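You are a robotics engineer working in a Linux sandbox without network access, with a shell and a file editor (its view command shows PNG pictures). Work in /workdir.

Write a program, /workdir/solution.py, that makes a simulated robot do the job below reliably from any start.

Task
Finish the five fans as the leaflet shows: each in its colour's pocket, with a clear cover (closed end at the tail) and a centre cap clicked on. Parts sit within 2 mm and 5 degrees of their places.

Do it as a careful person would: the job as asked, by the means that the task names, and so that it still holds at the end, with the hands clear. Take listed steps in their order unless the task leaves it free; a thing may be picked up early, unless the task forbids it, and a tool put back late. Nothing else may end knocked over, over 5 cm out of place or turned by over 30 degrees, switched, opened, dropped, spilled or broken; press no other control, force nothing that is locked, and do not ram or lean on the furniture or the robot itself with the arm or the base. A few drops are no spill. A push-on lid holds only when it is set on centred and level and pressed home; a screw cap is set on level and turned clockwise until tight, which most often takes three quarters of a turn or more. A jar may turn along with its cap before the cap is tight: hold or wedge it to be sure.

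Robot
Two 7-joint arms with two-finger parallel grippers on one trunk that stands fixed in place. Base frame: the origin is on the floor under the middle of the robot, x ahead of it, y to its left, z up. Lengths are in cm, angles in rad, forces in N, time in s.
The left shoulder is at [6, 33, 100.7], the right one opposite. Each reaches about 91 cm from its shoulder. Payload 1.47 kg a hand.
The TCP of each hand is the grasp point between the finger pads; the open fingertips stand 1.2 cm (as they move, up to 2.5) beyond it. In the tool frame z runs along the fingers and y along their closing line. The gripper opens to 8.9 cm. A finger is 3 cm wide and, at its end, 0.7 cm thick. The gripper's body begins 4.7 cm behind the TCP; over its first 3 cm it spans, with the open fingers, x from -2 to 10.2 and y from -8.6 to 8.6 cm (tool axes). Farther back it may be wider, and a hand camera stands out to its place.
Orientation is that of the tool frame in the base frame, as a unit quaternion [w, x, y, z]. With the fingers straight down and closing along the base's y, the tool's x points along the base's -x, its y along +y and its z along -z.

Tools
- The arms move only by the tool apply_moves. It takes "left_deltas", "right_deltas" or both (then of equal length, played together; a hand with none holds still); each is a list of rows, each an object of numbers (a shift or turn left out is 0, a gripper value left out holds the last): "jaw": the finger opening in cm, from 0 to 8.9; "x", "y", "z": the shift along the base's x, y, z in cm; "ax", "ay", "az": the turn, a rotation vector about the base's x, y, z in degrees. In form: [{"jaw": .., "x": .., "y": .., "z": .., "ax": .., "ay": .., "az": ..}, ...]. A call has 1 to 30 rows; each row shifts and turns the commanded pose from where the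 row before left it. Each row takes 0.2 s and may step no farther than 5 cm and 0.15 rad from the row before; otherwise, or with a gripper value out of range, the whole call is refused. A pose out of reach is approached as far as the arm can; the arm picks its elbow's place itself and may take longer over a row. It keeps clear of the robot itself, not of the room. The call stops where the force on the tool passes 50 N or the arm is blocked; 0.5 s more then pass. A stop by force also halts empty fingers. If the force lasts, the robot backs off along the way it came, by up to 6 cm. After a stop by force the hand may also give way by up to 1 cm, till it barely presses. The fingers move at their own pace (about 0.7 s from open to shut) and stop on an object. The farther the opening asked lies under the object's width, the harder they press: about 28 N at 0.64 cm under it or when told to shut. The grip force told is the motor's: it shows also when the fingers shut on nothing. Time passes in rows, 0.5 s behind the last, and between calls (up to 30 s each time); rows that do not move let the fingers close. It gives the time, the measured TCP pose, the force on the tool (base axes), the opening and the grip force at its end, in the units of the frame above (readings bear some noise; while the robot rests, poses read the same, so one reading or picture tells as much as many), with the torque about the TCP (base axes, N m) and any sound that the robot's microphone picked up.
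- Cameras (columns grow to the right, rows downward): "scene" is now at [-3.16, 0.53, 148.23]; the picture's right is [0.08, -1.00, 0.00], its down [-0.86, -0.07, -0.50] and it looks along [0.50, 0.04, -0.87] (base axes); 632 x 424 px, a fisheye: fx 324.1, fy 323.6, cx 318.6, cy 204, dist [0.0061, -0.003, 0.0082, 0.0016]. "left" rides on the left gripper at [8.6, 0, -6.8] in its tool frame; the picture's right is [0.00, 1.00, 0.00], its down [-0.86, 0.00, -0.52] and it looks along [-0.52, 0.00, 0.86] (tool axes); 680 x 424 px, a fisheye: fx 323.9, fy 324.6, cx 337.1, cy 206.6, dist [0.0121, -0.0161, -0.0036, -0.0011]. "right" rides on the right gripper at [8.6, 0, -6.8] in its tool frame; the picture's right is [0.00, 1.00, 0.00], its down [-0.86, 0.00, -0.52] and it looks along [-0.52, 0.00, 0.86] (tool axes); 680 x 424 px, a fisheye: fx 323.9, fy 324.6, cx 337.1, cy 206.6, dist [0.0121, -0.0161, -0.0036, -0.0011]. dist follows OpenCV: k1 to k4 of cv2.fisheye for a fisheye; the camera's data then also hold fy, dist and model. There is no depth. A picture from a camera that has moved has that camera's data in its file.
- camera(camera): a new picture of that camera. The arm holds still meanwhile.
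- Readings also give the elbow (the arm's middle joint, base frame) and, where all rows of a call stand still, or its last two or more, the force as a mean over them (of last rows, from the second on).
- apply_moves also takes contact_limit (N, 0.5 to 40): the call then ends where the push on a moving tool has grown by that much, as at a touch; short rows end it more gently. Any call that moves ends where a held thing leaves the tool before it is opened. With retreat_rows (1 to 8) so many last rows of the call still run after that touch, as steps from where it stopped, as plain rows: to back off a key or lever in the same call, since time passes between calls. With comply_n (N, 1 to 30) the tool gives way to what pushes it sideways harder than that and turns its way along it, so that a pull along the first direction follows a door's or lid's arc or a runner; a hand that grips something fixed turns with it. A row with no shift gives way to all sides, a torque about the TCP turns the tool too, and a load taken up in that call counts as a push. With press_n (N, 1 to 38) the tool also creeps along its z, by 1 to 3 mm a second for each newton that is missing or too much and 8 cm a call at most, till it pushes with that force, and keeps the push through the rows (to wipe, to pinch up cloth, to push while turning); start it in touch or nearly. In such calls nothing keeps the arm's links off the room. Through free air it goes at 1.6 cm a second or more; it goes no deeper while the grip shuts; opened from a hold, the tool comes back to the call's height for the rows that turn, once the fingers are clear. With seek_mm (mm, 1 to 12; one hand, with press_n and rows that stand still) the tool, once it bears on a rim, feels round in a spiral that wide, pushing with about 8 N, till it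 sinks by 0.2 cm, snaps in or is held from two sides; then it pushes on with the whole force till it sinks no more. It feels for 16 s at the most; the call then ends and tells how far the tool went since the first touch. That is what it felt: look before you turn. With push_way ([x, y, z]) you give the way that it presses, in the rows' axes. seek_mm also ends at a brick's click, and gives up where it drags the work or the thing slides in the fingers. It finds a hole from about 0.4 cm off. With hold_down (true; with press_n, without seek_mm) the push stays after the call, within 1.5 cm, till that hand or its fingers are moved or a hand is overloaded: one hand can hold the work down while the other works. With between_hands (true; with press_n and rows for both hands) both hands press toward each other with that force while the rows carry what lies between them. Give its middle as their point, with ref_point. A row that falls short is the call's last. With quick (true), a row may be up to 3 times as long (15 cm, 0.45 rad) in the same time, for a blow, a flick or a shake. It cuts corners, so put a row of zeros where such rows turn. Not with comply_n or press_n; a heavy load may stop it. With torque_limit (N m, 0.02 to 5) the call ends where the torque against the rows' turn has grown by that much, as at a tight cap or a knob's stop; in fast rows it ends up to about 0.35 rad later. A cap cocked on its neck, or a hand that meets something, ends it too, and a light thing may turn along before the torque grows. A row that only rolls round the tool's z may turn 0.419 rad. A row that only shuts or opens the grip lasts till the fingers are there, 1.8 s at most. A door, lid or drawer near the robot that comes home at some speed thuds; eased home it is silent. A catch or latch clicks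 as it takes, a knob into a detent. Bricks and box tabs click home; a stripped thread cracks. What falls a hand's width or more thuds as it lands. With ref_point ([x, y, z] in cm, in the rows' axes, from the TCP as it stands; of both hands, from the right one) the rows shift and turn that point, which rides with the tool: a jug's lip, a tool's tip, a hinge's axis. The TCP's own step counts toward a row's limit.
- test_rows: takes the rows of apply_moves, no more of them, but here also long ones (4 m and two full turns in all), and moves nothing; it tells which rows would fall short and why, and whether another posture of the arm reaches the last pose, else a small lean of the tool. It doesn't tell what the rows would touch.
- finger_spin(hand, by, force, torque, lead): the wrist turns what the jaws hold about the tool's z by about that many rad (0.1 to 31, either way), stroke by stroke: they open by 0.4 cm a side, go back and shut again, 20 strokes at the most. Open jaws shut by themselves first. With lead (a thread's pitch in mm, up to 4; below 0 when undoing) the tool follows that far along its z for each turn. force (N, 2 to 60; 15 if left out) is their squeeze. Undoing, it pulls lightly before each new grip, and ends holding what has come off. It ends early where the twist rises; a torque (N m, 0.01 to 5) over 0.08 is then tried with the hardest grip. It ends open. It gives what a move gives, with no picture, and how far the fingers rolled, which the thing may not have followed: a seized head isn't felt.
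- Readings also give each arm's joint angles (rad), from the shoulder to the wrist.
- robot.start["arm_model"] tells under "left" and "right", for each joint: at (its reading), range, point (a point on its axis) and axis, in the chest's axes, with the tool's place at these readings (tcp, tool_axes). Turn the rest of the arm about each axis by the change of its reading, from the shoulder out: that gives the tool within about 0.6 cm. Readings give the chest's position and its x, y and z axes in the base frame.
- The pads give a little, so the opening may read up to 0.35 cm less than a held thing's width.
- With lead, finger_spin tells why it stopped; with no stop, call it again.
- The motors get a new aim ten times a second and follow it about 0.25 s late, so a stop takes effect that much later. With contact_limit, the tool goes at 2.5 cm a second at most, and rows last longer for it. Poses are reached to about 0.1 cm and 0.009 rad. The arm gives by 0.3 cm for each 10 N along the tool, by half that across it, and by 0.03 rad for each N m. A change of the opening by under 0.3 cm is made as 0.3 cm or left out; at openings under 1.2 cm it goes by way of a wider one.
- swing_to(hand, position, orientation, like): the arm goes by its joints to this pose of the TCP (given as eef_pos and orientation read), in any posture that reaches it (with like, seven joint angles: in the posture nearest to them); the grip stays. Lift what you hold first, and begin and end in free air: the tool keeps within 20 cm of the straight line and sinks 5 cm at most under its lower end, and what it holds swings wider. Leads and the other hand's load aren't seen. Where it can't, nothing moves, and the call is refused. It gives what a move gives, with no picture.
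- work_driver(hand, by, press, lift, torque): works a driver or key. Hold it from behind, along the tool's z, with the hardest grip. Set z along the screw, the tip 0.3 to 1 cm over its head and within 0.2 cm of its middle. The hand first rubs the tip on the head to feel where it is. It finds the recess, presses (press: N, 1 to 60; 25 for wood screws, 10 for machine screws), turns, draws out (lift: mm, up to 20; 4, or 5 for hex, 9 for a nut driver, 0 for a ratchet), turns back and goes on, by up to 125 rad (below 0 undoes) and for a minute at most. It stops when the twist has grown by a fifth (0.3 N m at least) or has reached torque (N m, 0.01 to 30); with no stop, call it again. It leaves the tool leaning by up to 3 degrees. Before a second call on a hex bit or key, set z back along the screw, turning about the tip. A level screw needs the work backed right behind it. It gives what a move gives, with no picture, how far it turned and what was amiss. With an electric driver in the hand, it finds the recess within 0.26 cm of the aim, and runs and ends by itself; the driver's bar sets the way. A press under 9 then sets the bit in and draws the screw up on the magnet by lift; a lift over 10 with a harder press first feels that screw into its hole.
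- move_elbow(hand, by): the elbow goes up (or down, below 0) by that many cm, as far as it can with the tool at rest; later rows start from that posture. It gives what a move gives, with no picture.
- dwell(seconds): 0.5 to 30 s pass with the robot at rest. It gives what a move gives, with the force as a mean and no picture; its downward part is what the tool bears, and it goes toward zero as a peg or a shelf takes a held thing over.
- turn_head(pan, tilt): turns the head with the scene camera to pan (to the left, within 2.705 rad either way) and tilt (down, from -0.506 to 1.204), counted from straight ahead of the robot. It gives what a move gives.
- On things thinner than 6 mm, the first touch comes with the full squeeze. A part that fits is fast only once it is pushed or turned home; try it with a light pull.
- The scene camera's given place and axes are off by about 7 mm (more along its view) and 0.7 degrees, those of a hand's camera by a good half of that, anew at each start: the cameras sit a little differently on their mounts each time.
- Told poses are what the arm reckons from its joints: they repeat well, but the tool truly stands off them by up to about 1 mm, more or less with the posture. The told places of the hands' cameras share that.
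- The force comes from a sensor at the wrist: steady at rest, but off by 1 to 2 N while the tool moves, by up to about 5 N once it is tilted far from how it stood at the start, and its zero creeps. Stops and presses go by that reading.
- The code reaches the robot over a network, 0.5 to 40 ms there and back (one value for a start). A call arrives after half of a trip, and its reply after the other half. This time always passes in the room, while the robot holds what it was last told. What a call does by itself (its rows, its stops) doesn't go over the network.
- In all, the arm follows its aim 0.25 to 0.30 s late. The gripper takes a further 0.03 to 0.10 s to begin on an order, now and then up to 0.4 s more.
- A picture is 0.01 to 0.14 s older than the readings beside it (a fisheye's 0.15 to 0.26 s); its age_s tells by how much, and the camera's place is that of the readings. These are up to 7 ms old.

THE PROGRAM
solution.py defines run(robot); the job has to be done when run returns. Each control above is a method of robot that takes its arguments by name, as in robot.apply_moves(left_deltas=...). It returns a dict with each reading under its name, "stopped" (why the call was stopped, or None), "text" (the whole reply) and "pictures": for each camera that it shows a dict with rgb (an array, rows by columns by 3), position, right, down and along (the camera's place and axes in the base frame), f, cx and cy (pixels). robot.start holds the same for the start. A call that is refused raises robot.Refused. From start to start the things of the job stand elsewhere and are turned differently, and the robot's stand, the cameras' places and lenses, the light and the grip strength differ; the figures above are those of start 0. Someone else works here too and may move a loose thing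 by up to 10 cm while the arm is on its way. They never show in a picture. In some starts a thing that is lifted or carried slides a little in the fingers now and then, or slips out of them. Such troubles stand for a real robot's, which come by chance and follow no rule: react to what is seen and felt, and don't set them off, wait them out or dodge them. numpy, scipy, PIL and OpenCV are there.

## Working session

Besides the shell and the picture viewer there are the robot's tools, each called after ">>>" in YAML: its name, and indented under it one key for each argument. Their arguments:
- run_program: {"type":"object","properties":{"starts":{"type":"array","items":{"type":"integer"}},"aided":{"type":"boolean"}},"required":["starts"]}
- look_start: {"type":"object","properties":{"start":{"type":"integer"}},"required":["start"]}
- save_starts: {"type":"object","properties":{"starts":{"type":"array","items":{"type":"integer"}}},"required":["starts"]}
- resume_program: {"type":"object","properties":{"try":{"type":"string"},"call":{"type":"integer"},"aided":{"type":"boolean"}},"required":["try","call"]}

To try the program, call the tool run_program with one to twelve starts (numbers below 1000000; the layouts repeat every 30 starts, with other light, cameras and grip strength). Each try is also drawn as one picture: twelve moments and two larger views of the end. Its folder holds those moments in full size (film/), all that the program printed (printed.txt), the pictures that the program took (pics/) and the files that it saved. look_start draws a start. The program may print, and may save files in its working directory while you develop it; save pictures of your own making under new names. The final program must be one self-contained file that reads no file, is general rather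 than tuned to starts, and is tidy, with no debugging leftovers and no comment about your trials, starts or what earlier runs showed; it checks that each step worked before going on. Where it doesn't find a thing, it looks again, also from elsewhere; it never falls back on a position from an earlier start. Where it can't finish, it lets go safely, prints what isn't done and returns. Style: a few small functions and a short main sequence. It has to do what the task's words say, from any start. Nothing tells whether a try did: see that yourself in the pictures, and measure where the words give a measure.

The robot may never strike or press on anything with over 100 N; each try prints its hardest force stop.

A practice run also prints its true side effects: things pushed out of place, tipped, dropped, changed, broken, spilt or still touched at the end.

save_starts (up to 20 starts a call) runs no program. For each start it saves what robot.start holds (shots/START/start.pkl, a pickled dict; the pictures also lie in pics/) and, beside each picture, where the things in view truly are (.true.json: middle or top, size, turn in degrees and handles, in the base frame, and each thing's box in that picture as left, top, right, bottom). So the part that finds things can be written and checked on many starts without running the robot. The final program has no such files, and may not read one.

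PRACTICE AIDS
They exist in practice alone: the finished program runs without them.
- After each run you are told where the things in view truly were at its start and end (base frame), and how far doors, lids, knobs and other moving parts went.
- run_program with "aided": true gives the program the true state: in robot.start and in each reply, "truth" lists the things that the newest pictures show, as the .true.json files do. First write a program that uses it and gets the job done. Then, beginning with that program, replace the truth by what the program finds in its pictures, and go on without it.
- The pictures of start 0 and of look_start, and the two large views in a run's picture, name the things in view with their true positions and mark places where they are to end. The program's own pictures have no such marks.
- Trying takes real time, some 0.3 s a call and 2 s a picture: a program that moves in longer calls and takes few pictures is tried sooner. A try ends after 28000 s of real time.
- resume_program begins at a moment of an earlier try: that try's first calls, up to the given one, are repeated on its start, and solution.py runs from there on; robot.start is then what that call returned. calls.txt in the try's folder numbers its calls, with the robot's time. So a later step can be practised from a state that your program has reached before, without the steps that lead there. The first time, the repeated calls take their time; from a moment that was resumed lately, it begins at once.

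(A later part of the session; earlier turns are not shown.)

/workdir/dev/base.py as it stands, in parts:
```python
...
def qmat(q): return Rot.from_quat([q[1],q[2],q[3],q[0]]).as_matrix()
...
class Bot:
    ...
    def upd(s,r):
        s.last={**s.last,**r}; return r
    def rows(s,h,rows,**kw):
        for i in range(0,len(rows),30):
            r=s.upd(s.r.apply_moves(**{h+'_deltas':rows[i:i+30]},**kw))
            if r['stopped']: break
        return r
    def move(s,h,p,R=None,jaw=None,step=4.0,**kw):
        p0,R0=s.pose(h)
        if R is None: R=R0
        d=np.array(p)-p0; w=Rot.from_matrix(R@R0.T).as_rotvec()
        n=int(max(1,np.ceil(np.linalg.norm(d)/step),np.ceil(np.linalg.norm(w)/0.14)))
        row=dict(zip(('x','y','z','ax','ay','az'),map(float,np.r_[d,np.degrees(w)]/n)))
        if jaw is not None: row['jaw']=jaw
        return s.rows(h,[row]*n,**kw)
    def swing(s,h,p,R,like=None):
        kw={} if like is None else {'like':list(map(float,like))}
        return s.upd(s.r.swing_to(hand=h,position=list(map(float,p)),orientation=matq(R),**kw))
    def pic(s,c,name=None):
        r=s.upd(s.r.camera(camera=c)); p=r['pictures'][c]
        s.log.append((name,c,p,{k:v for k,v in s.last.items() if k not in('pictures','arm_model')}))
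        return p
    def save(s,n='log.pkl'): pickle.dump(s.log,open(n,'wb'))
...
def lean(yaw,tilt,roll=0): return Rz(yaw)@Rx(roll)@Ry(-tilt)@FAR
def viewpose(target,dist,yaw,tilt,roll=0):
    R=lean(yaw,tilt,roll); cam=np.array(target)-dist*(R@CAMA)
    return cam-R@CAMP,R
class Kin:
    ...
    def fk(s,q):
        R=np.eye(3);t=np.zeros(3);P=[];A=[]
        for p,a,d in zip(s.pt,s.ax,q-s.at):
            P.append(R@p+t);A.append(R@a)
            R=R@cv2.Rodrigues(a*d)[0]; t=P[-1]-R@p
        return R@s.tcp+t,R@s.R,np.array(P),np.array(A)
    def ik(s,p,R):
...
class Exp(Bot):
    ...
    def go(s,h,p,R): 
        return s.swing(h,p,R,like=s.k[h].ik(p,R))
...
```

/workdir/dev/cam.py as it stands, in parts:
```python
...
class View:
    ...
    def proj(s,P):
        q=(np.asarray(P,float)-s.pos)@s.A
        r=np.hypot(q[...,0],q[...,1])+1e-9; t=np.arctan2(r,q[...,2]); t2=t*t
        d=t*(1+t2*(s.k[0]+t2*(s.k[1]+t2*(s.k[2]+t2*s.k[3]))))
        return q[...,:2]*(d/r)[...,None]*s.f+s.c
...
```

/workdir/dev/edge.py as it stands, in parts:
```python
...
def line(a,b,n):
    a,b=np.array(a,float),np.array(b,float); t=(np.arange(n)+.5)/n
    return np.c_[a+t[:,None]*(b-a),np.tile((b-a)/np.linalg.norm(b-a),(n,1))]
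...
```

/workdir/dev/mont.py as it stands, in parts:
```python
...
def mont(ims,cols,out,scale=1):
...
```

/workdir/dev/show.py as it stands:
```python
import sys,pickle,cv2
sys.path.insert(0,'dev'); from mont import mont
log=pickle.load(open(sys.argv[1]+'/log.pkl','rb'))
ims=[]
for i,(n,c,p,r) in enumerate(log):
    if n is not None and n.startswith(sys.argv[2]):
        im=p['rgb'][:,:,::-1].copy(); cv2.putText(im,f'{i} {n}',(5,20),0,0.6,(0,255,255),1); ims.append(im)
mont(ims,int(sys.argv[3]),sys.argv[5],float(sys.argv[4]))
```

```bash
cd /workdir && tail -32 solution.py; cat dev/fitfan.py; ls runs/010_start1 runs/010_start1/pics; python3 dev/show.py runs/010_start1 '' 3 0.75 v/a.png
```

```text
        s.move(h,p,R,**kw); s.rows(h,[{}])
        p0,R0=s.pose(h); s.move(h,p,R); 
    def say(s,h,tag,r=None):
        r=r or s.last
        extra=[l for l in r['text'].split('\n') if not any(l.startswith(k) for k in('left_','right_','chest','head','time','left j','right j'))]
        print(tag,r[h+'_eef_pos'],'F',r[h+'_force'],'T',r[h+'_wrist_torque'],'w',r[h+'_width'],r[h+'_finger_force'],extra)
    def truth(s,name,near):
        T=[t for t in s.last['truth'] if name in t['name']]
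        t=min(T,key=lambda t:np.hypot(t['centre'][0]-near[0],t['centre'][1]-near[1])); return t['name'],t['centre'],t['yaw'],t['tilt'],t['foot_top_z']
def run(robot):
    b=Exp(robot); L='left';Rr='right'
    b.go(L,[38,52,104],lean(20,10)); b.go(Rr,[38,-52,104],lean(-20,10))
    b.upd(robot.turn_head(pan=0,tilt=0.9)); b.pic('scene','scene')
    T=[t for t in b.last['truth'] if 'tray' in t['name']]
    cov=[t for t in b.last['truth'] if 'cover' in t['name']]
    if T: F=np.array([T[0]['centre'][0]+2,T[0]['centre'][1]+32.2,75])
    else: F=np.array([np.median([c['centre'][0] for c in cov])+2,np.median([c['centre'][1] for c in cov])+30.1,75])
    print(F)
    def snap(h,name,p,R,swing=True):
        try:
            b.go(h,p,R) if swing else b.move(h,p,R)
        except robot.Refused as e: print('refused',name,p,e); return
        b.upd(robot.dwell(seconds=.5)); b.pic(h,name)
    for h,s in((Rr,-1),(L,1)):
        snap(h,'survey',F+[-22,33*s,25],lean(0,31))
        snap(h,'survey',F+[5,35*s,25],lean(0,35))
        for y,d,yaw,tilt in[(8,28,-20,25),(14,24,-70,5),(2,26,10,10),(6,24,-30,0),(12,24,40,20),(0,30,-30,45)]:
            p,R=viewpose(F+[-7,y*s,0],d,yaw*s,tilt)
            if b.k[h].ik(p,R) is None: print('no ik',h,y); continue
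            snap(h,'cal',p,R)
        b.go(h,[38,52*s,104],lean(20*s,10))
    b.save()
import sys; sys.path.insert(0,'dev')
from edge import *; from mont import mont
log=pickle.load(open('runs/005_start0/log.pkl','rb')); fx=pickle.load(open('dev/fix0.pkl','rb'))
def fit(I,model,G,x0,bias,name,reaches=(4,3,2,1.5,1.5),chan=None):
    V=[View(log[i][2],fx[log[i][1]]) for i in I]; keys=list(G)
    x=np.r_[x0,[G[k] for k in keys]]; xi=x.copy()
    def world(x): return place(model(dict(zip(keys,x[3:]))),[x[0],x[1],74],Rz(x[2]))
    for reach in reaches:
        M=[measure(v,world(x),reach,None if chan is None else v.rgb[...,chan].astype(np.float32)) for v in V]
        def res(x):
            W=world(x)[:,:3]
            return np.concatenate([(((v.proj(W)-m[0])*m[1]).sum(1)+bias)[m[2]] for v,m in zip(V,M)]+[(x-xi)*.3])
        s=least_squares(res,x,loss='cauchy',f_scale=.4,x_scale='jac'); x=s.x
    print(x[:2].round(3),np.degrees(x[2]).round(2),np.median(abs(s.fun)).round(3),{k:round(float(a),3) for k,a in zip(keys,x[3:])})
    ims=[]
    for v,m in zip(V,M):
        im=draw(v,world(x),3,m[2]); c=np.int32(v.proj(world(x)[:,:3]).mean(0)*3); ims.append(np.pad(im,((600,600),(600,600),(0,0)))[c[1]+600-520:c[1]+600+520,c[0]+600-230:c[0]+600+230])
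    mont(ims[:4],4,name)
def fan(g):
    return np.vstack([arc(g['ro'],g['zo'],24,-110,110),arc(g['ri'],g['zi'],30,360,0),arc(g['rh'],g['zh'],20),arc(g['rb'],g['zb'],16),
      line((g['to'],-g['wo'],g['z']),(-3.2,-g['wo'],g['z']),14),line((-3.2,g['wo'],g['z']),(g['to'],g['wo'],g['z']),14),line((g['to'],1.2,g['z']),(g['to'],-1.2,g['z']),6),
      line((-3.2,-g['wi'],g['z']),(g['ti'],-g['wi'],g['z']),14),line((g['ti'],g['wi'],g['z']),(-3.2,g['wi'],g['z']),14),line((g['ti'],-1,g['z']),(g['ti'],1,g['z']),6),line((g['n'],1,g['z']),(g['n'],-1,g['z']),6)])
if __name__=='__main__':
  fit([13,15,19,21,12,14,16,17,18,20],fan,dict(ro=2.55,zo=6.1,ri=2.08,zi=6.2,rh=1.18,zh=6.2,rb=.68,zb=6.8,to=-11.95,ti=-11.75,wo=1.36,wi=1.15,z=3.5,n=-2.75),[56.4,32.7,0],.36,'v/a.png')
  def cover(g):
    return np.vstack([line((-4.4,-g['w'],g['z']),(4.5,-g['w'],g['z']),14),line((4.5,g['w'],g['z']),(-4.4,g['w'],g['z']),14),line((g['l'],-1.2,g['ze']),(g['l'],1.2,g['ze']),6),line((-g['l'],1.2,g['zt']),(-g['l'],-1.2,g['zt']),6),line((g['g'],1.2,g['zt']),(g['g'],-1.2,g['zt']),6)])
  fit([31,34,35,32,27,28,29,30,33,36,37],cover,dict(w=1.55,z=1.3,l=4.8,ze=1.6,zt=1.6,g=-4.55),[49.3,-23.1,np.radians(93)],.12,'v/b.png')
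  fit([38,39,40,41],lambda g:arc(g['r'],g['z'],24),dict(r=1.2,z=.9),[49,-41.1,0],.12,'v/c.png',(8,5,3,2))
runs/010_start1:
calls.txt
film
film.png
log.pkl
pics
printed.txt
solution.py

runs/010_start1/pics:
000_left.json
000_left.png
000_right.json
000_right.png
000_scene.json
000_scene.png
005_scene.json
005_scene.png
008_right.json
008_right.png
012_right.json
012_right.png
015_right.json
015_right.png
019_right.json
019_right.png
022_right.json
022_right.png
026_right.json
026_right.png
029_right.json
029_right.png
034_left.json
034_left.png
038_left.json
038_left.png
041_left.json
041_left.png
045_left.json
045_left.png
048_left.json
048_left.png
052_left.json
052_left.png
055_left.json
055_left.png
059_left.json
059_left.png
```

View /workdir/v/a.png

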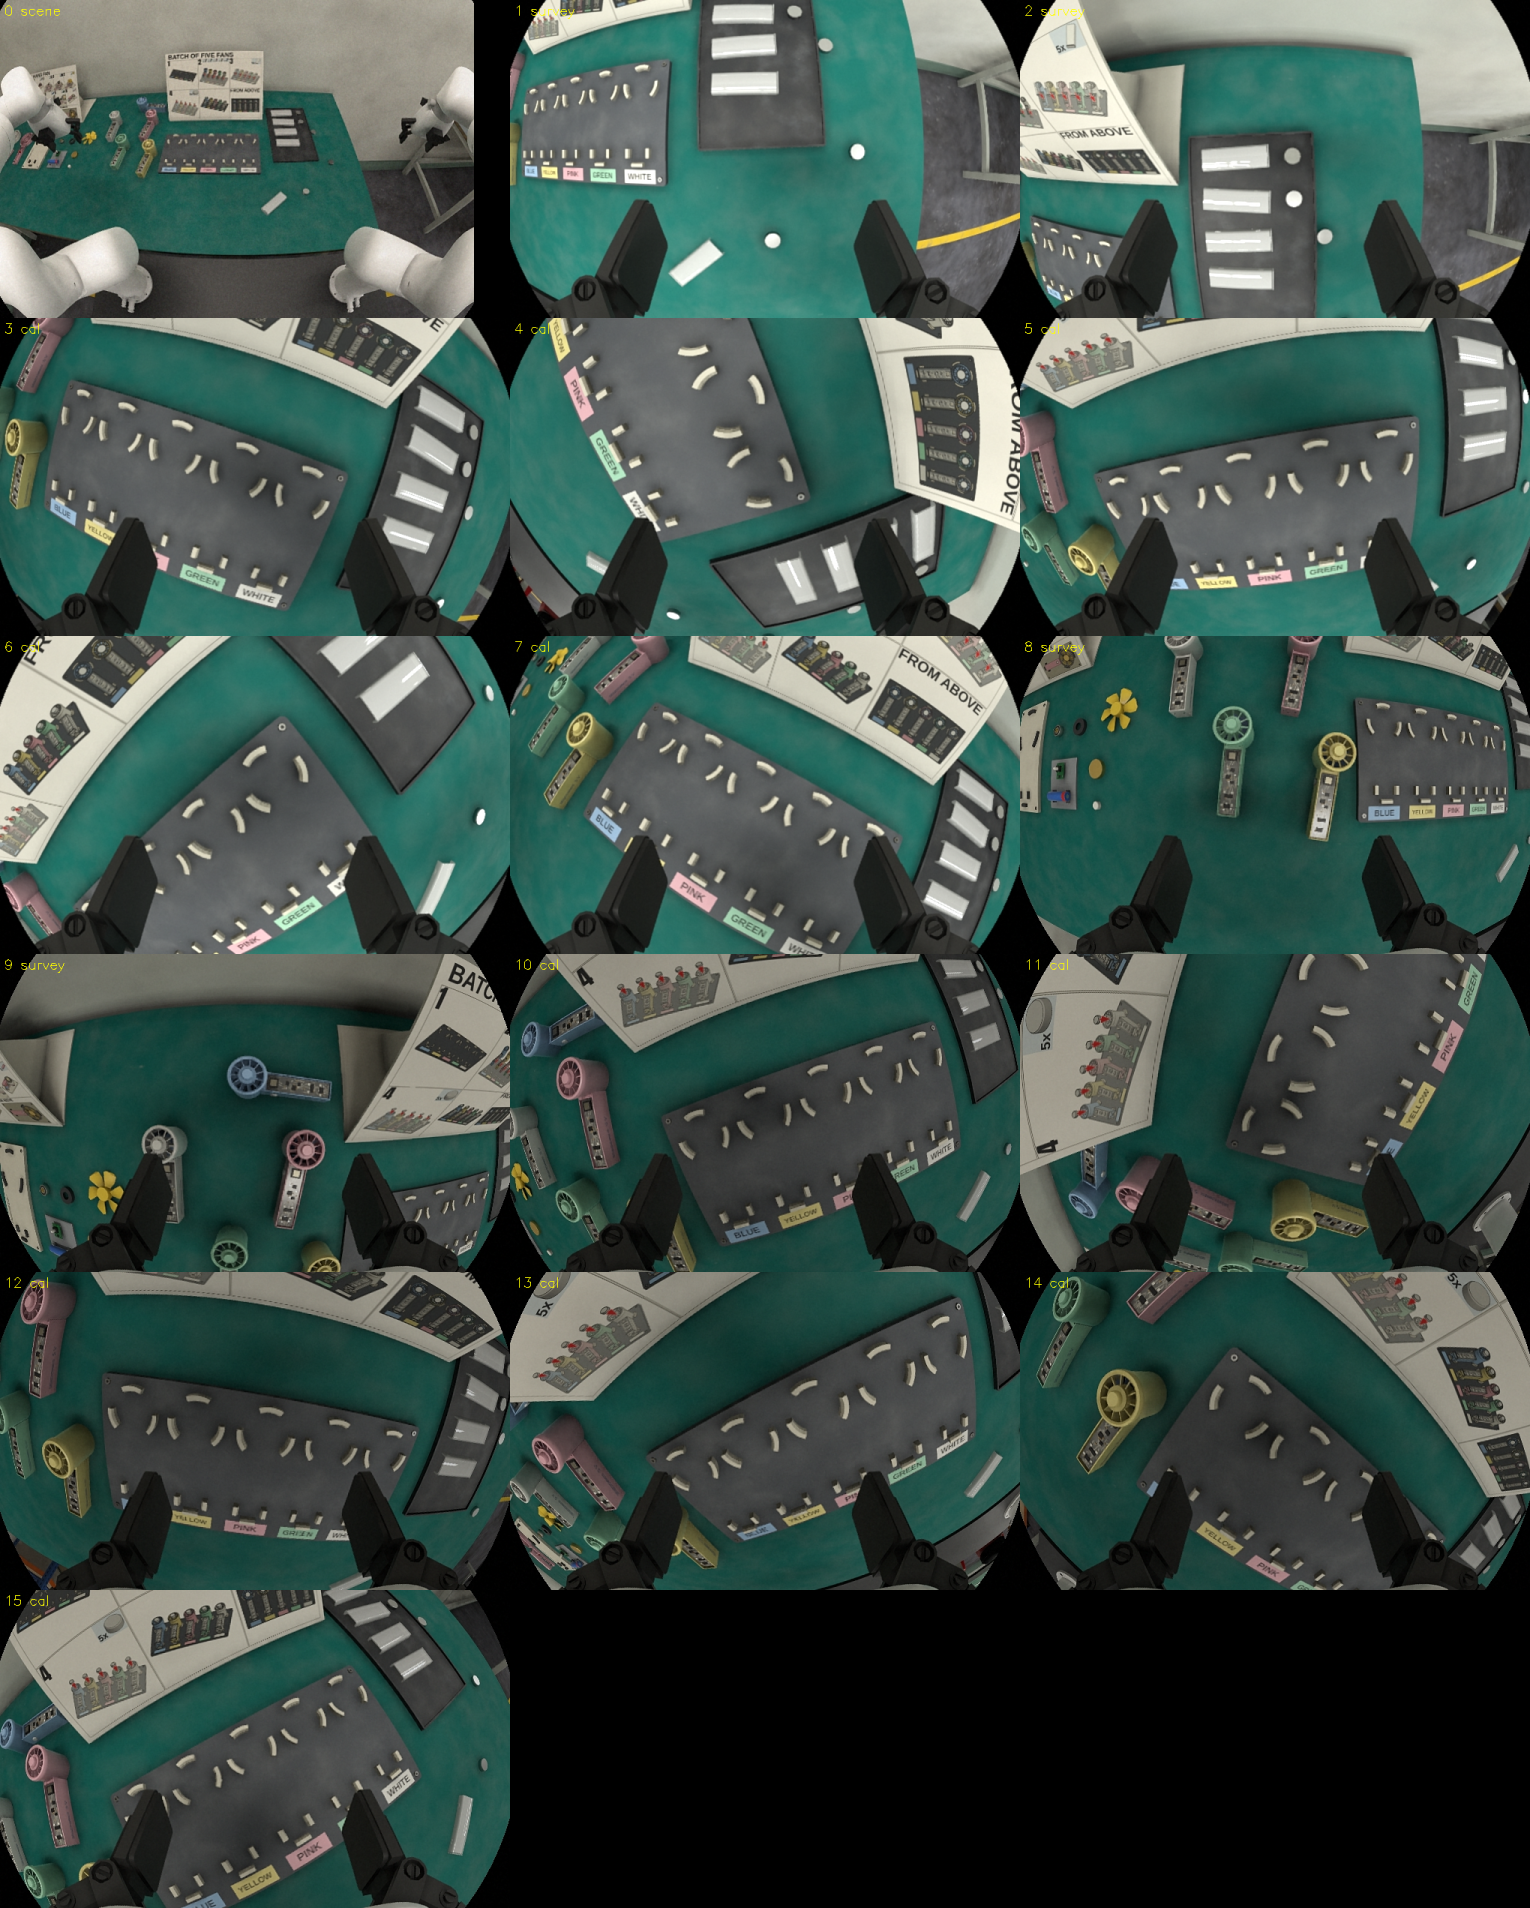

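View /workdir/start0/pics/000_scene.png

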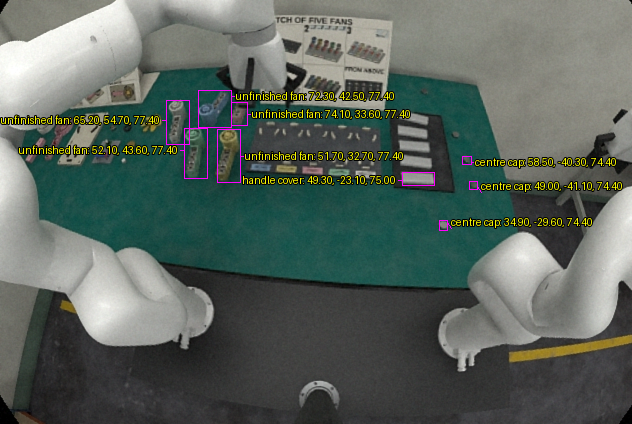

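```bash
cd /workdir && cat dev/tab.py; ls shots/1 shots/1/pics; python3 - <<'E'
import json,pickle
d=json.load(open('shots/1/pics/000_scene.true.json'))
print(type(d)); 
for t in (d if isinstance(d,list) else d['things'] if 'things' in d else [d])[:30]: print(json.dumps(t)[:330])
E
```

```text
import json,pickle,numpy as np
for s in range(30):
    th={}
    for c in('scene','left','right'):
        for t in json.load(open(f'shots/{s}/pics/000_{c}.true.json'))['things']:
            th[(t['name'],tuple(t['centre']))]=t
    d=pickle.load(open(f'shots/{s}/start.pkl','rb'))
    print(s,'L',d['left_eef_pos'],'R',d['right_eef_pos'],d['head pan, tilt'],d['left_orientation'],d['right_orientation'])
    for n in sorted({k[0] for k in th}):
        print('   ',n[-5:],' '.join(f"({t['centre'][0]},{t['centre'][1]},{t['centre'][2]}|{t['yaw']:.0f}{'' if t['tilt']==0 else ' T%s'%t['tilt']})" for k,t in th.items() if k[0]==n))
shots/1:
pics
start.pkl

shots/1/pics:
000_left.json
000_left.png
000_left.true.json
000_right.json
000_right.png
000_right.true.json
000_scene.json
000_scene.png
000_scene.true.json
<class 'dict'>
{"name": "unfinished fan", "centre": [84.7, 42.5, 77.4], "size": [5.2, 14.6, 6.8], "yaw": -7.0, "tilt": 0, "foot_top_z": [74.0, 80.8], "box": [316, 108, 353, 139]}
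{"name": "unfinished fan", "centre": [52.9, 36.9, 77.4], "size": [5.2, 14.6, 6.8], "yaw": -99.0, "tilt": 0, "foot_top_z": [74.0, 80.8], "box": [287, 164, 324, 210]}
{"name": "unfinished fan", "centre": [71.2, 40.6, 77.4], "size": [5.2, 14.6, 6.8], "yaw": -101.0, "tilt": 0, "foot_top_z": [74.0, 80.8], "box": [306, 127, 339, 165]}
{"name": "unfinished fan", "centre": [56.2, 50.1, 77.4], "size": [5.2, 14.6, 6.8], "yaw": -96.0, "tilt": 0, "foot_top_z": [74.0, 80.8], "box": [257, 144, 291, 187]}
{"name": "unfinished fan", "centre": [71.6, 58.8, 77.4], "size": [5.2, 14.6, 6.8], "yaw": -89.0, "tilt": 0, "foot_top_z": [74.0, 80.8], "box": [263, 113, 290, 150]}
{"name": "handle cover", "centre": [35.5, -11.3, 74.6], "size": [3.2, 9.6, 1.2], "yaw": -138.0, "tilt": 0, "foot_top_z": [74.0, 75.2], "box": [423, 292, 463, 315]}
{"name": "centre cap", "centre": [39.8, -23.3, 74.4], "size": [2.4, 2.4, 0.9], "yaw": -34.0, "tilt": 0, "foot_top_z": [74.0, 74.9], "box": [482, 300, 493, 312]}
{"name": "handle cover", "centre": [62.7, -19.3, 75.0], "size": [3.2, 9.6, 1.2], "yaw": 0.0, "tilt": 0, "foot_top_z": [74.4, 75.6], "box": [476, 223, 504, 245]}
{"name": "centre cap", "centre": [52.8, -35.9, 74.4], "size": [2.4, 2.4, 0.9], "yaw": -135.0, "tilt": 0, "foot_top_z": [74.0, 74.9], "box": [528, 276, 536, 285]}
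{"name": "handle cover", "centre": [68.7, -19.1, 75.0], "size": [3.2, 9.6, 1.2], "yaw": 3.0, "tilt": 0, "foot_top_z": [74.4, 75.6], "box": [476, 209, 505, 225]}
{"name": "centre cap", "centre": [69.2, -31.6, 74.4], "size": [2.4, 2.4, 0.9], "yaw": 20.0, "tilt": 0, "foot_top_z": [74.0, 74.9], "box": [522, 229, 528, 237]}
{"name": "handle cover", "centre": [74.6, -18.9, 75.0], "size": [3.2, 9.6, 1.2], "yaw": -2.0, "tilt": 0, "foot_top_z": [74.4, 75.6]}
{"name": "centre cap", "centre": [75.0, -26.9, 74.8], "size": [2.4, 2.4, 0.9], "yaw": -88.0, "tilt": 0, "foot_top_z": [74.4, 75.3], "box": [510, 210, 517, 218]}
{"name": "handle cover", "centre": [80.6, -18.7, 75.0], "size": [3.2, 9.6, 1.2], "yaw": 4.0, "tilt": 0, "foot_top_z": [74.4, 75.6]}
{"name": "centre cap", "centre": [80.9, -26.7, 74.8], "size": [2.4, 2.4, 0.9], "yaw": -88.0, "tilt": 0, "foot_top_z": [74.4, 75.3]}
{"name": "push button", "centre": [49.8, 76.0, 74.4], "size": [1.5, 1.5, 0.9], "yaw": -90.0, "tilt": 0, "foot_top_z": [74.0, 74.9]}
```

```bash
cd /workdir && cat > dev/lay.py <<'E'
import json,pickle,numpy as np,cv2,sys
sys.path.insert(0,'dev')
def layout(s):
    th={}
    for c in('scene','left','right'):
        for t in json.load(open(f'shots/{s}/pics/000_{c}.true.json'))['things']:
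            th[(t['name'],tuple(t['centre']))]=t
    return list(th.values())
if __name__=='__main__':
  from mont import mont
  ims=[]
  K=3.0
  for s in range(30):
    T=layout(s); im=np.full((int(75*K),int(135*K),3),255,np.uint8)
    px=lambda x,y:(int((72-y)*K*8),int((102-x)*K*8))
    def box(c,l,w,yaw,col):
        a=np.radians(yaw);u=np.array([np.cos(a),np.sin(a)]);v=np.array([-u[1],u[0]])
        cv2.fillPoly(im,[np.int32([px(*(np.array(c[:2])+i*l/2*u+j*w/2*v)) for i,j in((1,1),(1,-1),(-1,-1),(-1,1))])],col,cv2.LINE_AA,3)
    tr=[t for t in T if 'tray' in t['name']]
    cov=[t for t in T if 'cover' in t['name'] and t['centre'][2]>74.9]
    if tr: F=np.array(tr[0]['centre'][:2])+[2,32.2]
    else: F=np.array([np.mean([c['centre'][0] for c in cov])+2,np.median([c['centre'][1] for c in cov])+30.1])
    box(F+[-5.8,0],19.6,38.6,0,(170,170,170)); box(F+[22.9,-.4],19.3,42,0,(200,230,240)); box(F-[2,32.2],31,18.4,0,(210,210,210) if tr else (235,210,235))
    for sy in(33,-33):
        for r in(72.5,83): cv2.circle(im,px(6,sy),int(r*K*8),(200,200,255),1,cv2.LINE_AA,3)
    for t in T:
        c=np.array(t['centre'][:2]);a=np.radians(t['yaw']+90);u=np.array([np.cos(a),np.sin(a)])
        if 'unfinished' in t['name']:
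            box(c,14.6,2.7,t['yaw']+90,(200,100,0)); cv2.circle(im,px(*(c+4.7*u)),int(2.6*K*8),(200,100,0),-1,cv2.LINE_AA,3)
        elif 'cover' in t['name']:
            box(c,9.6,3.2,t['yaw']+90,(0,160,0)); box(c-4.4*u,.8,3.2,t['yaw']+90,(0,0,0))
        elif 'cap' in t['name']: cv2.circle(im,px(*c),int(1.2*K*8),(0,0,220),-1,cv2.LINE_AA,3)
        elif 'tray' not in t['name'] and 'leaf' not in t['name']: box(c,t['size'][1],t['size'][0],t['yaw']+90,(0,140,255))
    cv2.putText(im,str(s),(3,14),0,.5,(0,0,0),1); cv2.rectangle(im,(0,0),(im.shape[1]-1,im.shape[0]-1),(0,0,0))
    ims.append(im)
  mont(ims,5,'v/a.png')
E
python3 dev/lay.py
```

```text
(no output)
```

View /workdir/v/a.png

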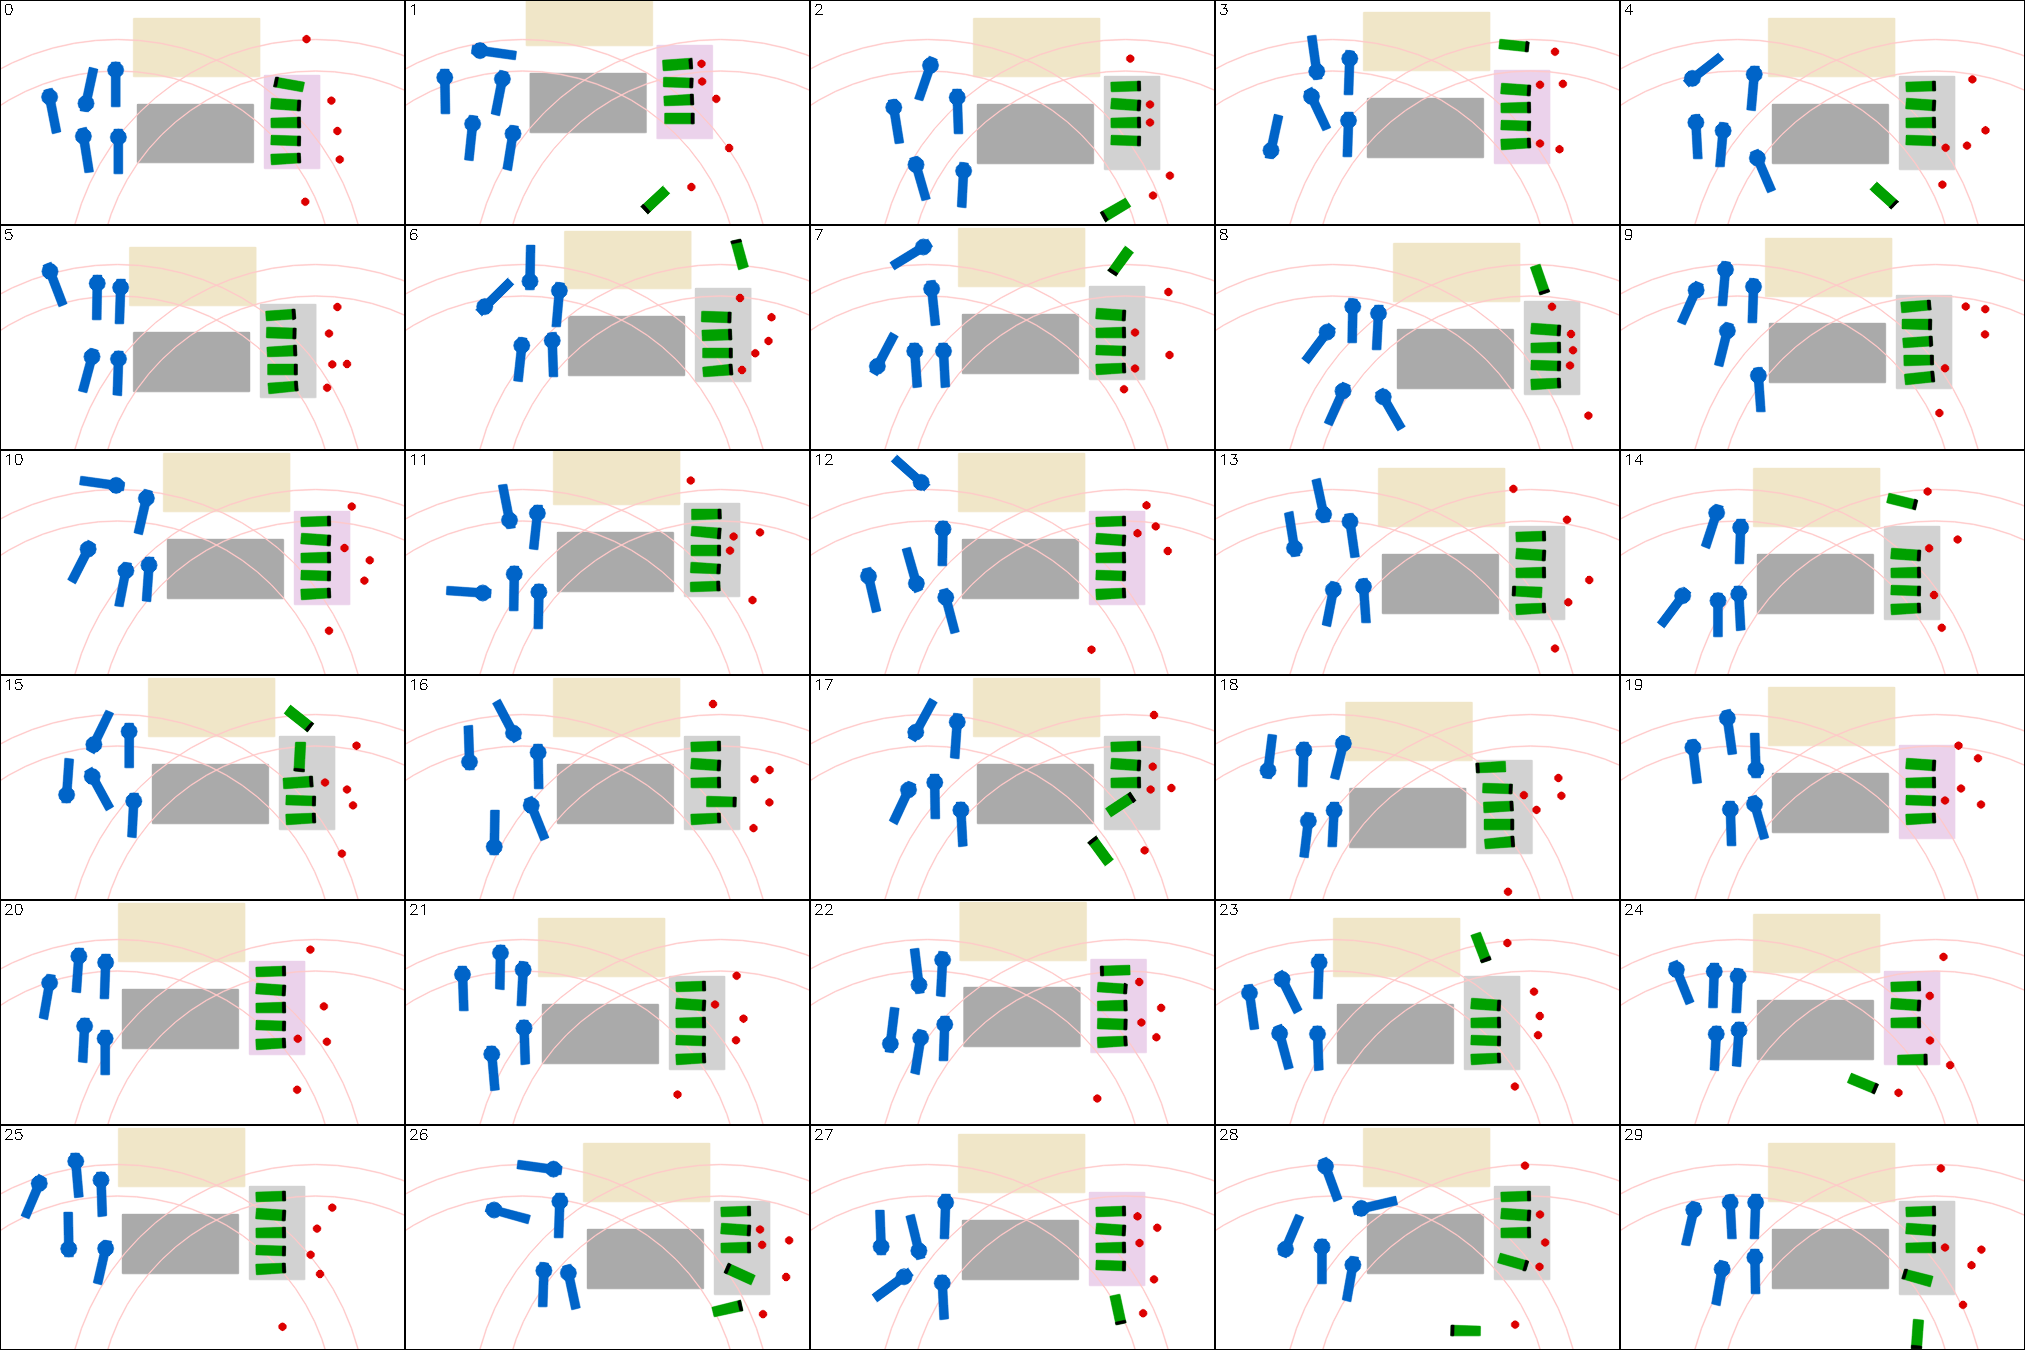

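```bash
cd /workdir && python3 - <<'E'
import sys,pickle; sys.path.insert(0,'dev')
from base import *
st=pickle.load(open('shots/0/start.pkl','rb'))
np.set_printoptions(precision=2,suppress=True,linewidth=150)
for h in('left','right'):
    k=Kin(st,h); print(k.lim.T); t,R,P,A=k.fk(np.zeros(7)); print(np.c_[P,A]); print(t,R)
k=Kin(st,'right')
for z in(77,86):
  print('z',z)
  for d in(28,35,42,50,58,66,72,78,84,88):
    out=[]
    for tilt in(0,10,20,30,45,60):
        q=k.ik(np.array([6+d,-33,z]),lean(0,tilt)); out.append('      --        ' if q is None else '%5.2f %4.2f %5.2f'%(q[1],q[3],q[5]))
    print(d,' | '.join(out))
E
cat runs/010_start1/calls.txt | head -24 | cut -c1-200; grep -n "def run" -A60 runs/009_start0/solution.py | cut -c1-220
```

```text
[[-3.05 -2.02 -3.05 -0.05 -3.05 -1.66 -3.05]
 [ 3.05  2.06  3.05  3.16  3.05  3.11  3.05]]
[[  5.99  32.99 100.71   0.     0.    -1.  ]
 [  5.99  32.99 100.71  -0.     1.     0.  ]
 [  5.99  32.99 130.01   0.     0.    -1.  ]
 [ 11.24  32.99 130.01  -0.     1.    -0.  ]
 [  3.49  32.99 164.25   0.    -0.    -1.  ]
 [  3.49  32.99 164.25  -0.     1.    -0.  ]
 [ -4.11  32.99 173.95   0.    -0.    -1.  ]]
[ -4.11  33.   188.93] [[-1.  0. -0.]
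 [-0. -1.  0.]
 [-0.  0.  1.]]
[[-3.05 -2.02 -3.05 -0.05 -3.05 -1.66 -3.05]
 [ 3.05  2.06  3.05  3.16  3.05  3.11  3.05]]
[[  5.99 -33.01 100.71   0.     0.     1.  ]
 [  5.99 -33.01 100.71  -0.     1.     0.  ]
 [  5.99 -33.01 130.01  -0.     0.     1.  ]
 [ 11.24 -33.01 130.01  -0.     1.     0.  ]
 [  3.49 -33.01 164.25  -0.    -0.     1.  ]
 [  3.49 -33.01 164.25   0.     1.     0.  ]
 [ -4.11 -33.01 173.96  -0.     0.     1.  ]]
[ -4.1  -33.   188.94] [[-1. -0. -0.]
 [ 0. -1.  0.]
 [-0.  0.  1.]]
z 77
28 -0.17 2.92  0.39 | -0.22 3.06  0.12 | -0.17 3.18 -0.21 |  0.06 3.24 -0.69 |  0.72 3.18 -1.55 |  1.22 3.00 -2.12
35  0.04 2.68  0.42 | -0.01 2.83  0.15 |  0.02 2.95 -0.17 |  0.14 3.03 -0.55 |  0.52 3.04 -1.21 |  0.95 2.92 -1.78
42  0.22 2.43  0.49 |  0.17 2.58  0.22 |  0.17 2.71 -0.09 |  0.24 2.80 -0.43 |  0.48 2.85 -0.98 |  0.82 2.78 -1.50
50  0.41 2.12  0.61 |  0.35 2.29  0.32 |  0.34 2.43  0.03 |  0.37 2.53 -0.29 |  0.53 2.61 -0.78 |  0.78 2.57 -1.25
58  0.62 1.77  0.75 |  0.55 1.96  0.46 |  0.51 2.12  0.16 |  0.52 2.24 -0.14 |  0.63 2.34 -0.60 |  0.82 2.32 -1.04
66  0.89 1.30  0.95 |  0.77 1.57  0.63 |  0.71 1.76  0.32 |  0.69 1.91  0.02 |  0.76 2.03 -0.43 |  0.90 2.03 -0.84
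72  1.25 0.64  1.26 |  0.99 1.16  0.81 |  0.89 1.43  0.48 |  0.85 1.61  0.16 |  0.88 1.76 -0.28 |  1.00 1.78 -0.69
78       --         |       --         |  1.15 0.94  0.70 |  1.05 1.23  0.34 |  1.04 1.44 -0.12 |  1.13 1.47 -0.51
84       --         |       --         |       --         |       --         |  1.27 0.97  0.11 |  1.34 1.05 -0.29
88       --         |       --         |       --         |       --         |       --         |       --        
z 86
28 -0.51 2.84  0.80 | -0.66 3.00  0.63 | -0.81 3.15  0.46 | -0.95 3.30  0.27 | -0.83 3.47 -0.28 |  0.60 3.30 -1.81
35 -0.23 2.62  0.75 | -0.34 2.78  0.53 | -0.42 2.93  0.28 | -0.44 3.06 -0.00 | -0.23 3.19 -0.61 |  0.34 3.16 -1.41
42 -0.00 2.38  0.76 | -0.10 2.55  0.52 | -0.15 2.70  0.25 | -0.16 2.83 -0.05 | -0.02 2.96 -0.58 |  0.33 2.97 -1.20
50  0.23 2.08  0.83 |  0.14 2.26  0.57 |  0.09 2.42  0.29 |  0.08 2.55 -0.01 |  0.17 2.69 -0.50 |  0.39 2.72 -1.02
58  0.48 1.72  0.95 |  0.37 1.93  0.67 |  0.31 2.11  0.38 |  0.28 2.25  0.08 |  0.34 2.40 -0.38 |  0.50 2.45 -0.85
66  0.77 1.24  1.13 |  0.62 1.53  0.81 |  0.54 1.75  0.51 |  0.49 1.92  0.20 |  0.52 2.09 -0.25 |  0.64 2.15 -0.69
72       --         |  0.87 1.11  0.98 |  0.74 1.42  0.64 |  0.67 1.63  0.32 |  0.66 1.82 -0.13 |  0.76 1.90 -0.56
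78       --         |       --         |  1.02 0.92  0.86 |  0.88 1.25  0.49 |  0.84 1.51  0.01 |  0.90 1.60 -0.41
84       --         |       --         |       --         |       --         |  1.07 1.08  0.21 |  1.10 1.22 -0.23
88       --         |       --         |       --         |       --         |       --         |  1.31 0.82 -0.03
1 3.5 s swing_to
2 7.3 s swing_to
3 8.7 s turn_head
4 8.7 s camera
5 10.4 s swing_to
6 11.5 s dwell
7 11.5 s camera
8 13.5 s swing_to
9 14.5 s dwell
10 14.5 s camera
11 15.8 s swing_to
12 16.9 s dwell
13 16.9 s camera
14 18.9 s swing_to
15 20.0 s dwell
16 20.0 s camera
17 22.6 s swing_to
18 23.6 s dwell
19 23.7 s camera
20 25.2 s swing_to
21 26.2 s dwell
22 26.3 s camera
23 28.2 s swing_to
24 29.2 s dwell
81:def run(robot):
82-    b=Exp(robot); T=10; L='left';Rr='right'; b.k={h:Kin(ST,h) for h in('left','right')}
83-    zt=74.4+0.25+tipdrop(3.2,T)
84-    b.pic(Rr,'held'); t=b.truth('cover',[56,14]); print(t,b.pose(Rr)[0])
85-    q=np.array([56.08,14.5]); R=Ry(4)@lean(0,T)
86-    for dy in [0,.03,.06,.09,.12,.16,.2,-.03,-.06,-.09,-.12,-.16,-.2]:
87-        b.exact(Rr,[*(q+[-.35,dy]),zt+4.4],R); p0=b.pose(Rr)[0]
88-        b.rows(Rr,[{'z':-0.05}]*12,contact_limit=1.5); print(dy,(p0[:2]-q).round(2),(b.pose(Rr)[0]-[*q,0]).round(2),b.last['right_force'],np.degrees(Rot.from_matrix(b.pose(Rr)[1]@R.T).as_rotvec()).round(2))
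89-        b.move(Rr,[*b.pose(Rr)[0][:2],zt+4.4])
90-    b.exact(Rr,[*(q+[-.35,0.15]),zt+4.1],lean(0,T))
91-    r=b.rows(Rr,[{}]*2,press_n=20,seek_mm=4,push_way=[0,0,-1]); b.say(Rr,'seek'); b.pic(Rr,'seated'); print(b.truth('cover',[56,14]),b.truth('fan',[58,14]))
92-    for i in range(6):
93-        b.rows(Rr,[{'x':.1}]); b.say(Rr,'x')
94-    b.pic(Rr,'seated'); print(b.truth('cover',[56,14]),b.truth('fan',[58,14]))
95-    r=b.rows(Rr,[{}]*10,press_n=25,push_way=[0,0,-1]); b.say(Rr,'press'); b.pic(Rr,'seated'); print(b.truth('cover',[56,14]),b.truth('fan',[58,14]))
96-    b.rows(Rr,[{'jaw':4.6}]); b.say(Rr,'open'); b.move(Rr,[55.9,14.5,88]); b.pic(Rr,'after'); print(b.truth('cover',[56,14]),b.truth('fan',[58,14]))
97-    b.save()
```

```bash
cd /workdir && cp solution.py dev/collect010.py && cat dev/base.py > solution.py && cat >> solution.py <<'E'
def run(robot):
    b=Exp(robot); L='left';Rr='right'
    b.go(L,[38,52,120],lean(20,10))
    b.upd(robot.turn_head(pan=0,tilt=0.9))
    front=np.array([[0,0,1.],[1,0,0],[0,1,0]]).T
    side=np.array([[1,0,0.],[0,0,-1],[0,1,0]]).T
    b.swing(Rr,[45,2,97],front)
    p,R=viewpose([45,-6,97],36,-90,31); print(p)
    b.go(L,p,R)
    for j in(8.9,7,5,3.2,0):
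        b.rows(Rr,[{'jaw':j}]); b.upd(robot.dwell(seconds=.5)); b.pic(L,'front%s'%j)
    b.move(Rr,[45,2,97],side)
    for j in(0,5,8.9):
        b.rows(Rr,[{'jaw':j}]); b.upd(robot.dwell(seconds=.5)); b.pic(L,'side%s'%j)
    b.save()
E
```

```text
(no output)
```

>>> run_program:
  starts: [0]
  aided: true

```text
start 0: the program ran to its end; ended at 33 s after 29 calls; force stops 0; side effects: none; picture: runs/011_start0/film.png
truly, at the start (base frame, cm): unfinished fan middle [72.3, 42.5, 77.4], turned 78.0 degrees; unfinished fan middle [51.7, 32.7, 77.4], turned -90.0 degrees; unfinished fan middle [74.1, 33.6, 77.4], turned -90.0 degrees; unfinished fan middle [52.1, 43.6, 77.4], turned -81.0 degrees; unfinished fan middle [65.2, 54.7, 77.4], turned -79.0 degrees; handle cover middle [49.3, -23.1, 75.0], turned 3.0 degrees; centre cap middle [34.9, -29.6, 74.4], turned 51.0 degrees; handle cover middle [55.3, -23.1, 75.0], turned -2.0 degrees; centre cap middle [49.0, -41.1, 74.4], turned -68.0 degrees; handle cover middle [61.3, -23.1, 75.0], turned 1.0 degrees; centre cap middle [58.5, -40.3, 74.4], turned -146.0 degrees; handle cover middle [67.3, -23.1, 75.0], turned -4.0 degrees; centre cap middle [68.6, -38.3, 74.4], turned 66.0 degrees; handle cover middle [74.0, -24.2, 75.0], turned 169.0 degrees; centre cap middle [89.1, -30.0, 74.4], turned -25.0 degrees
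truly, at the end (base frame, cm): unfinished fan middle [72.3, 42.5, 77.4], turned 78.0 degrees; unfinished fan middle [51.7, 32.7, 77.4], turned -90.0 degrees; unfinished fan middle [74.1, 33.6, 77.4], turned -90.0 degrees; unfinished fan middle [52.1, 43.6, 77.4], turned -81.0 degrees; unfinished fan middle [65.2, 54.7, 77.4], turned -79.0 degrees; centre cap middle [34.9, -29.6, 74.4], turned 51.0 degrees; handle cover middle [55.3, -23.1, 75.0], turned -2.0 degrees; centre cap middle [49.0, -41.1, 74.4], turned -68.0 degrees; handle cover middle [61.3, -23.1, 75.0], turned 1.0 degrees; centre cap middle [58.5, -40.3, 74.4], turned -146.0 degrees; handle cover middle [67.3, -23.1, 75.0], turned -4.0 degrees; centre cap middle [68.6, -38.3, 74.4], turned 66.0 degrees; handle cover middle [74.0, -24.2, 75.0], turned 169.0 degrees; centre cap middle [89.1, -30.0, 74.4], turned -25.0 degrees; flat parts tray middle [61.3, -25.2, 74.4], turned -90.0 degrees; fan finishing leaflet middle [86.2, 6.6, 87.3], turned -90.0 degrees
[ 45.          -2.23379603 122.74230438]
```

```bash
cd /workdir && cat > dev/grip.py <<'E'
import sys; sys.path.insert(0,'dev')
from cam import *; from mont import mont; from base import qmat
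log=pickle.load(open('runs/011_start0/log.pkl','rb')); fx=pickle.load(open('dev/fix0.pkl','rb'))
ims=[]
for n,c,p,r in log:
    v=View(p,fx['left']); t=np.array(r['right_eef_pos']); R=qmat(r['right_orientation'])
    K=16; a=np.arange(-12,12,1/K); z=np.arange(4,-30,-1/K)
    ax=R[:,1] if n.startswith('front') else R[:,0]
    P=t+a[None,:,None]*ax+z[:,None,None]*R[:,2]
    uv=v.proj(P).astype(np.float32); im=cv2.remap(v.rgb,uv[...,0],uv[...,1],cv2.INTER_CUBIC)[:,:,::-1].copy()
    im=(255*(im/255.)**.6).astype(np.uint8)
    for g in range(-12,13,2): cv2.line(im,((g+12)*K,0),((g+12)*K,im.shape[0]),(0,255,255) if g==0 else (0,120,255),1) if g%4==0 else None
    for g in range(4,-30,-4): cv2.line(im,(0,(4-g)*K),(im.shape[1],(4-g)*K),(0,255,255) if g==0 else (0,120,255),1)
    cv2.putText(im,n,(5,20),0,.6,(255,255,255),2); ims.append(im)
mont(ims,4,'v/a.png')
E
python3 dev/grip.py
```

```text
(no output)
```

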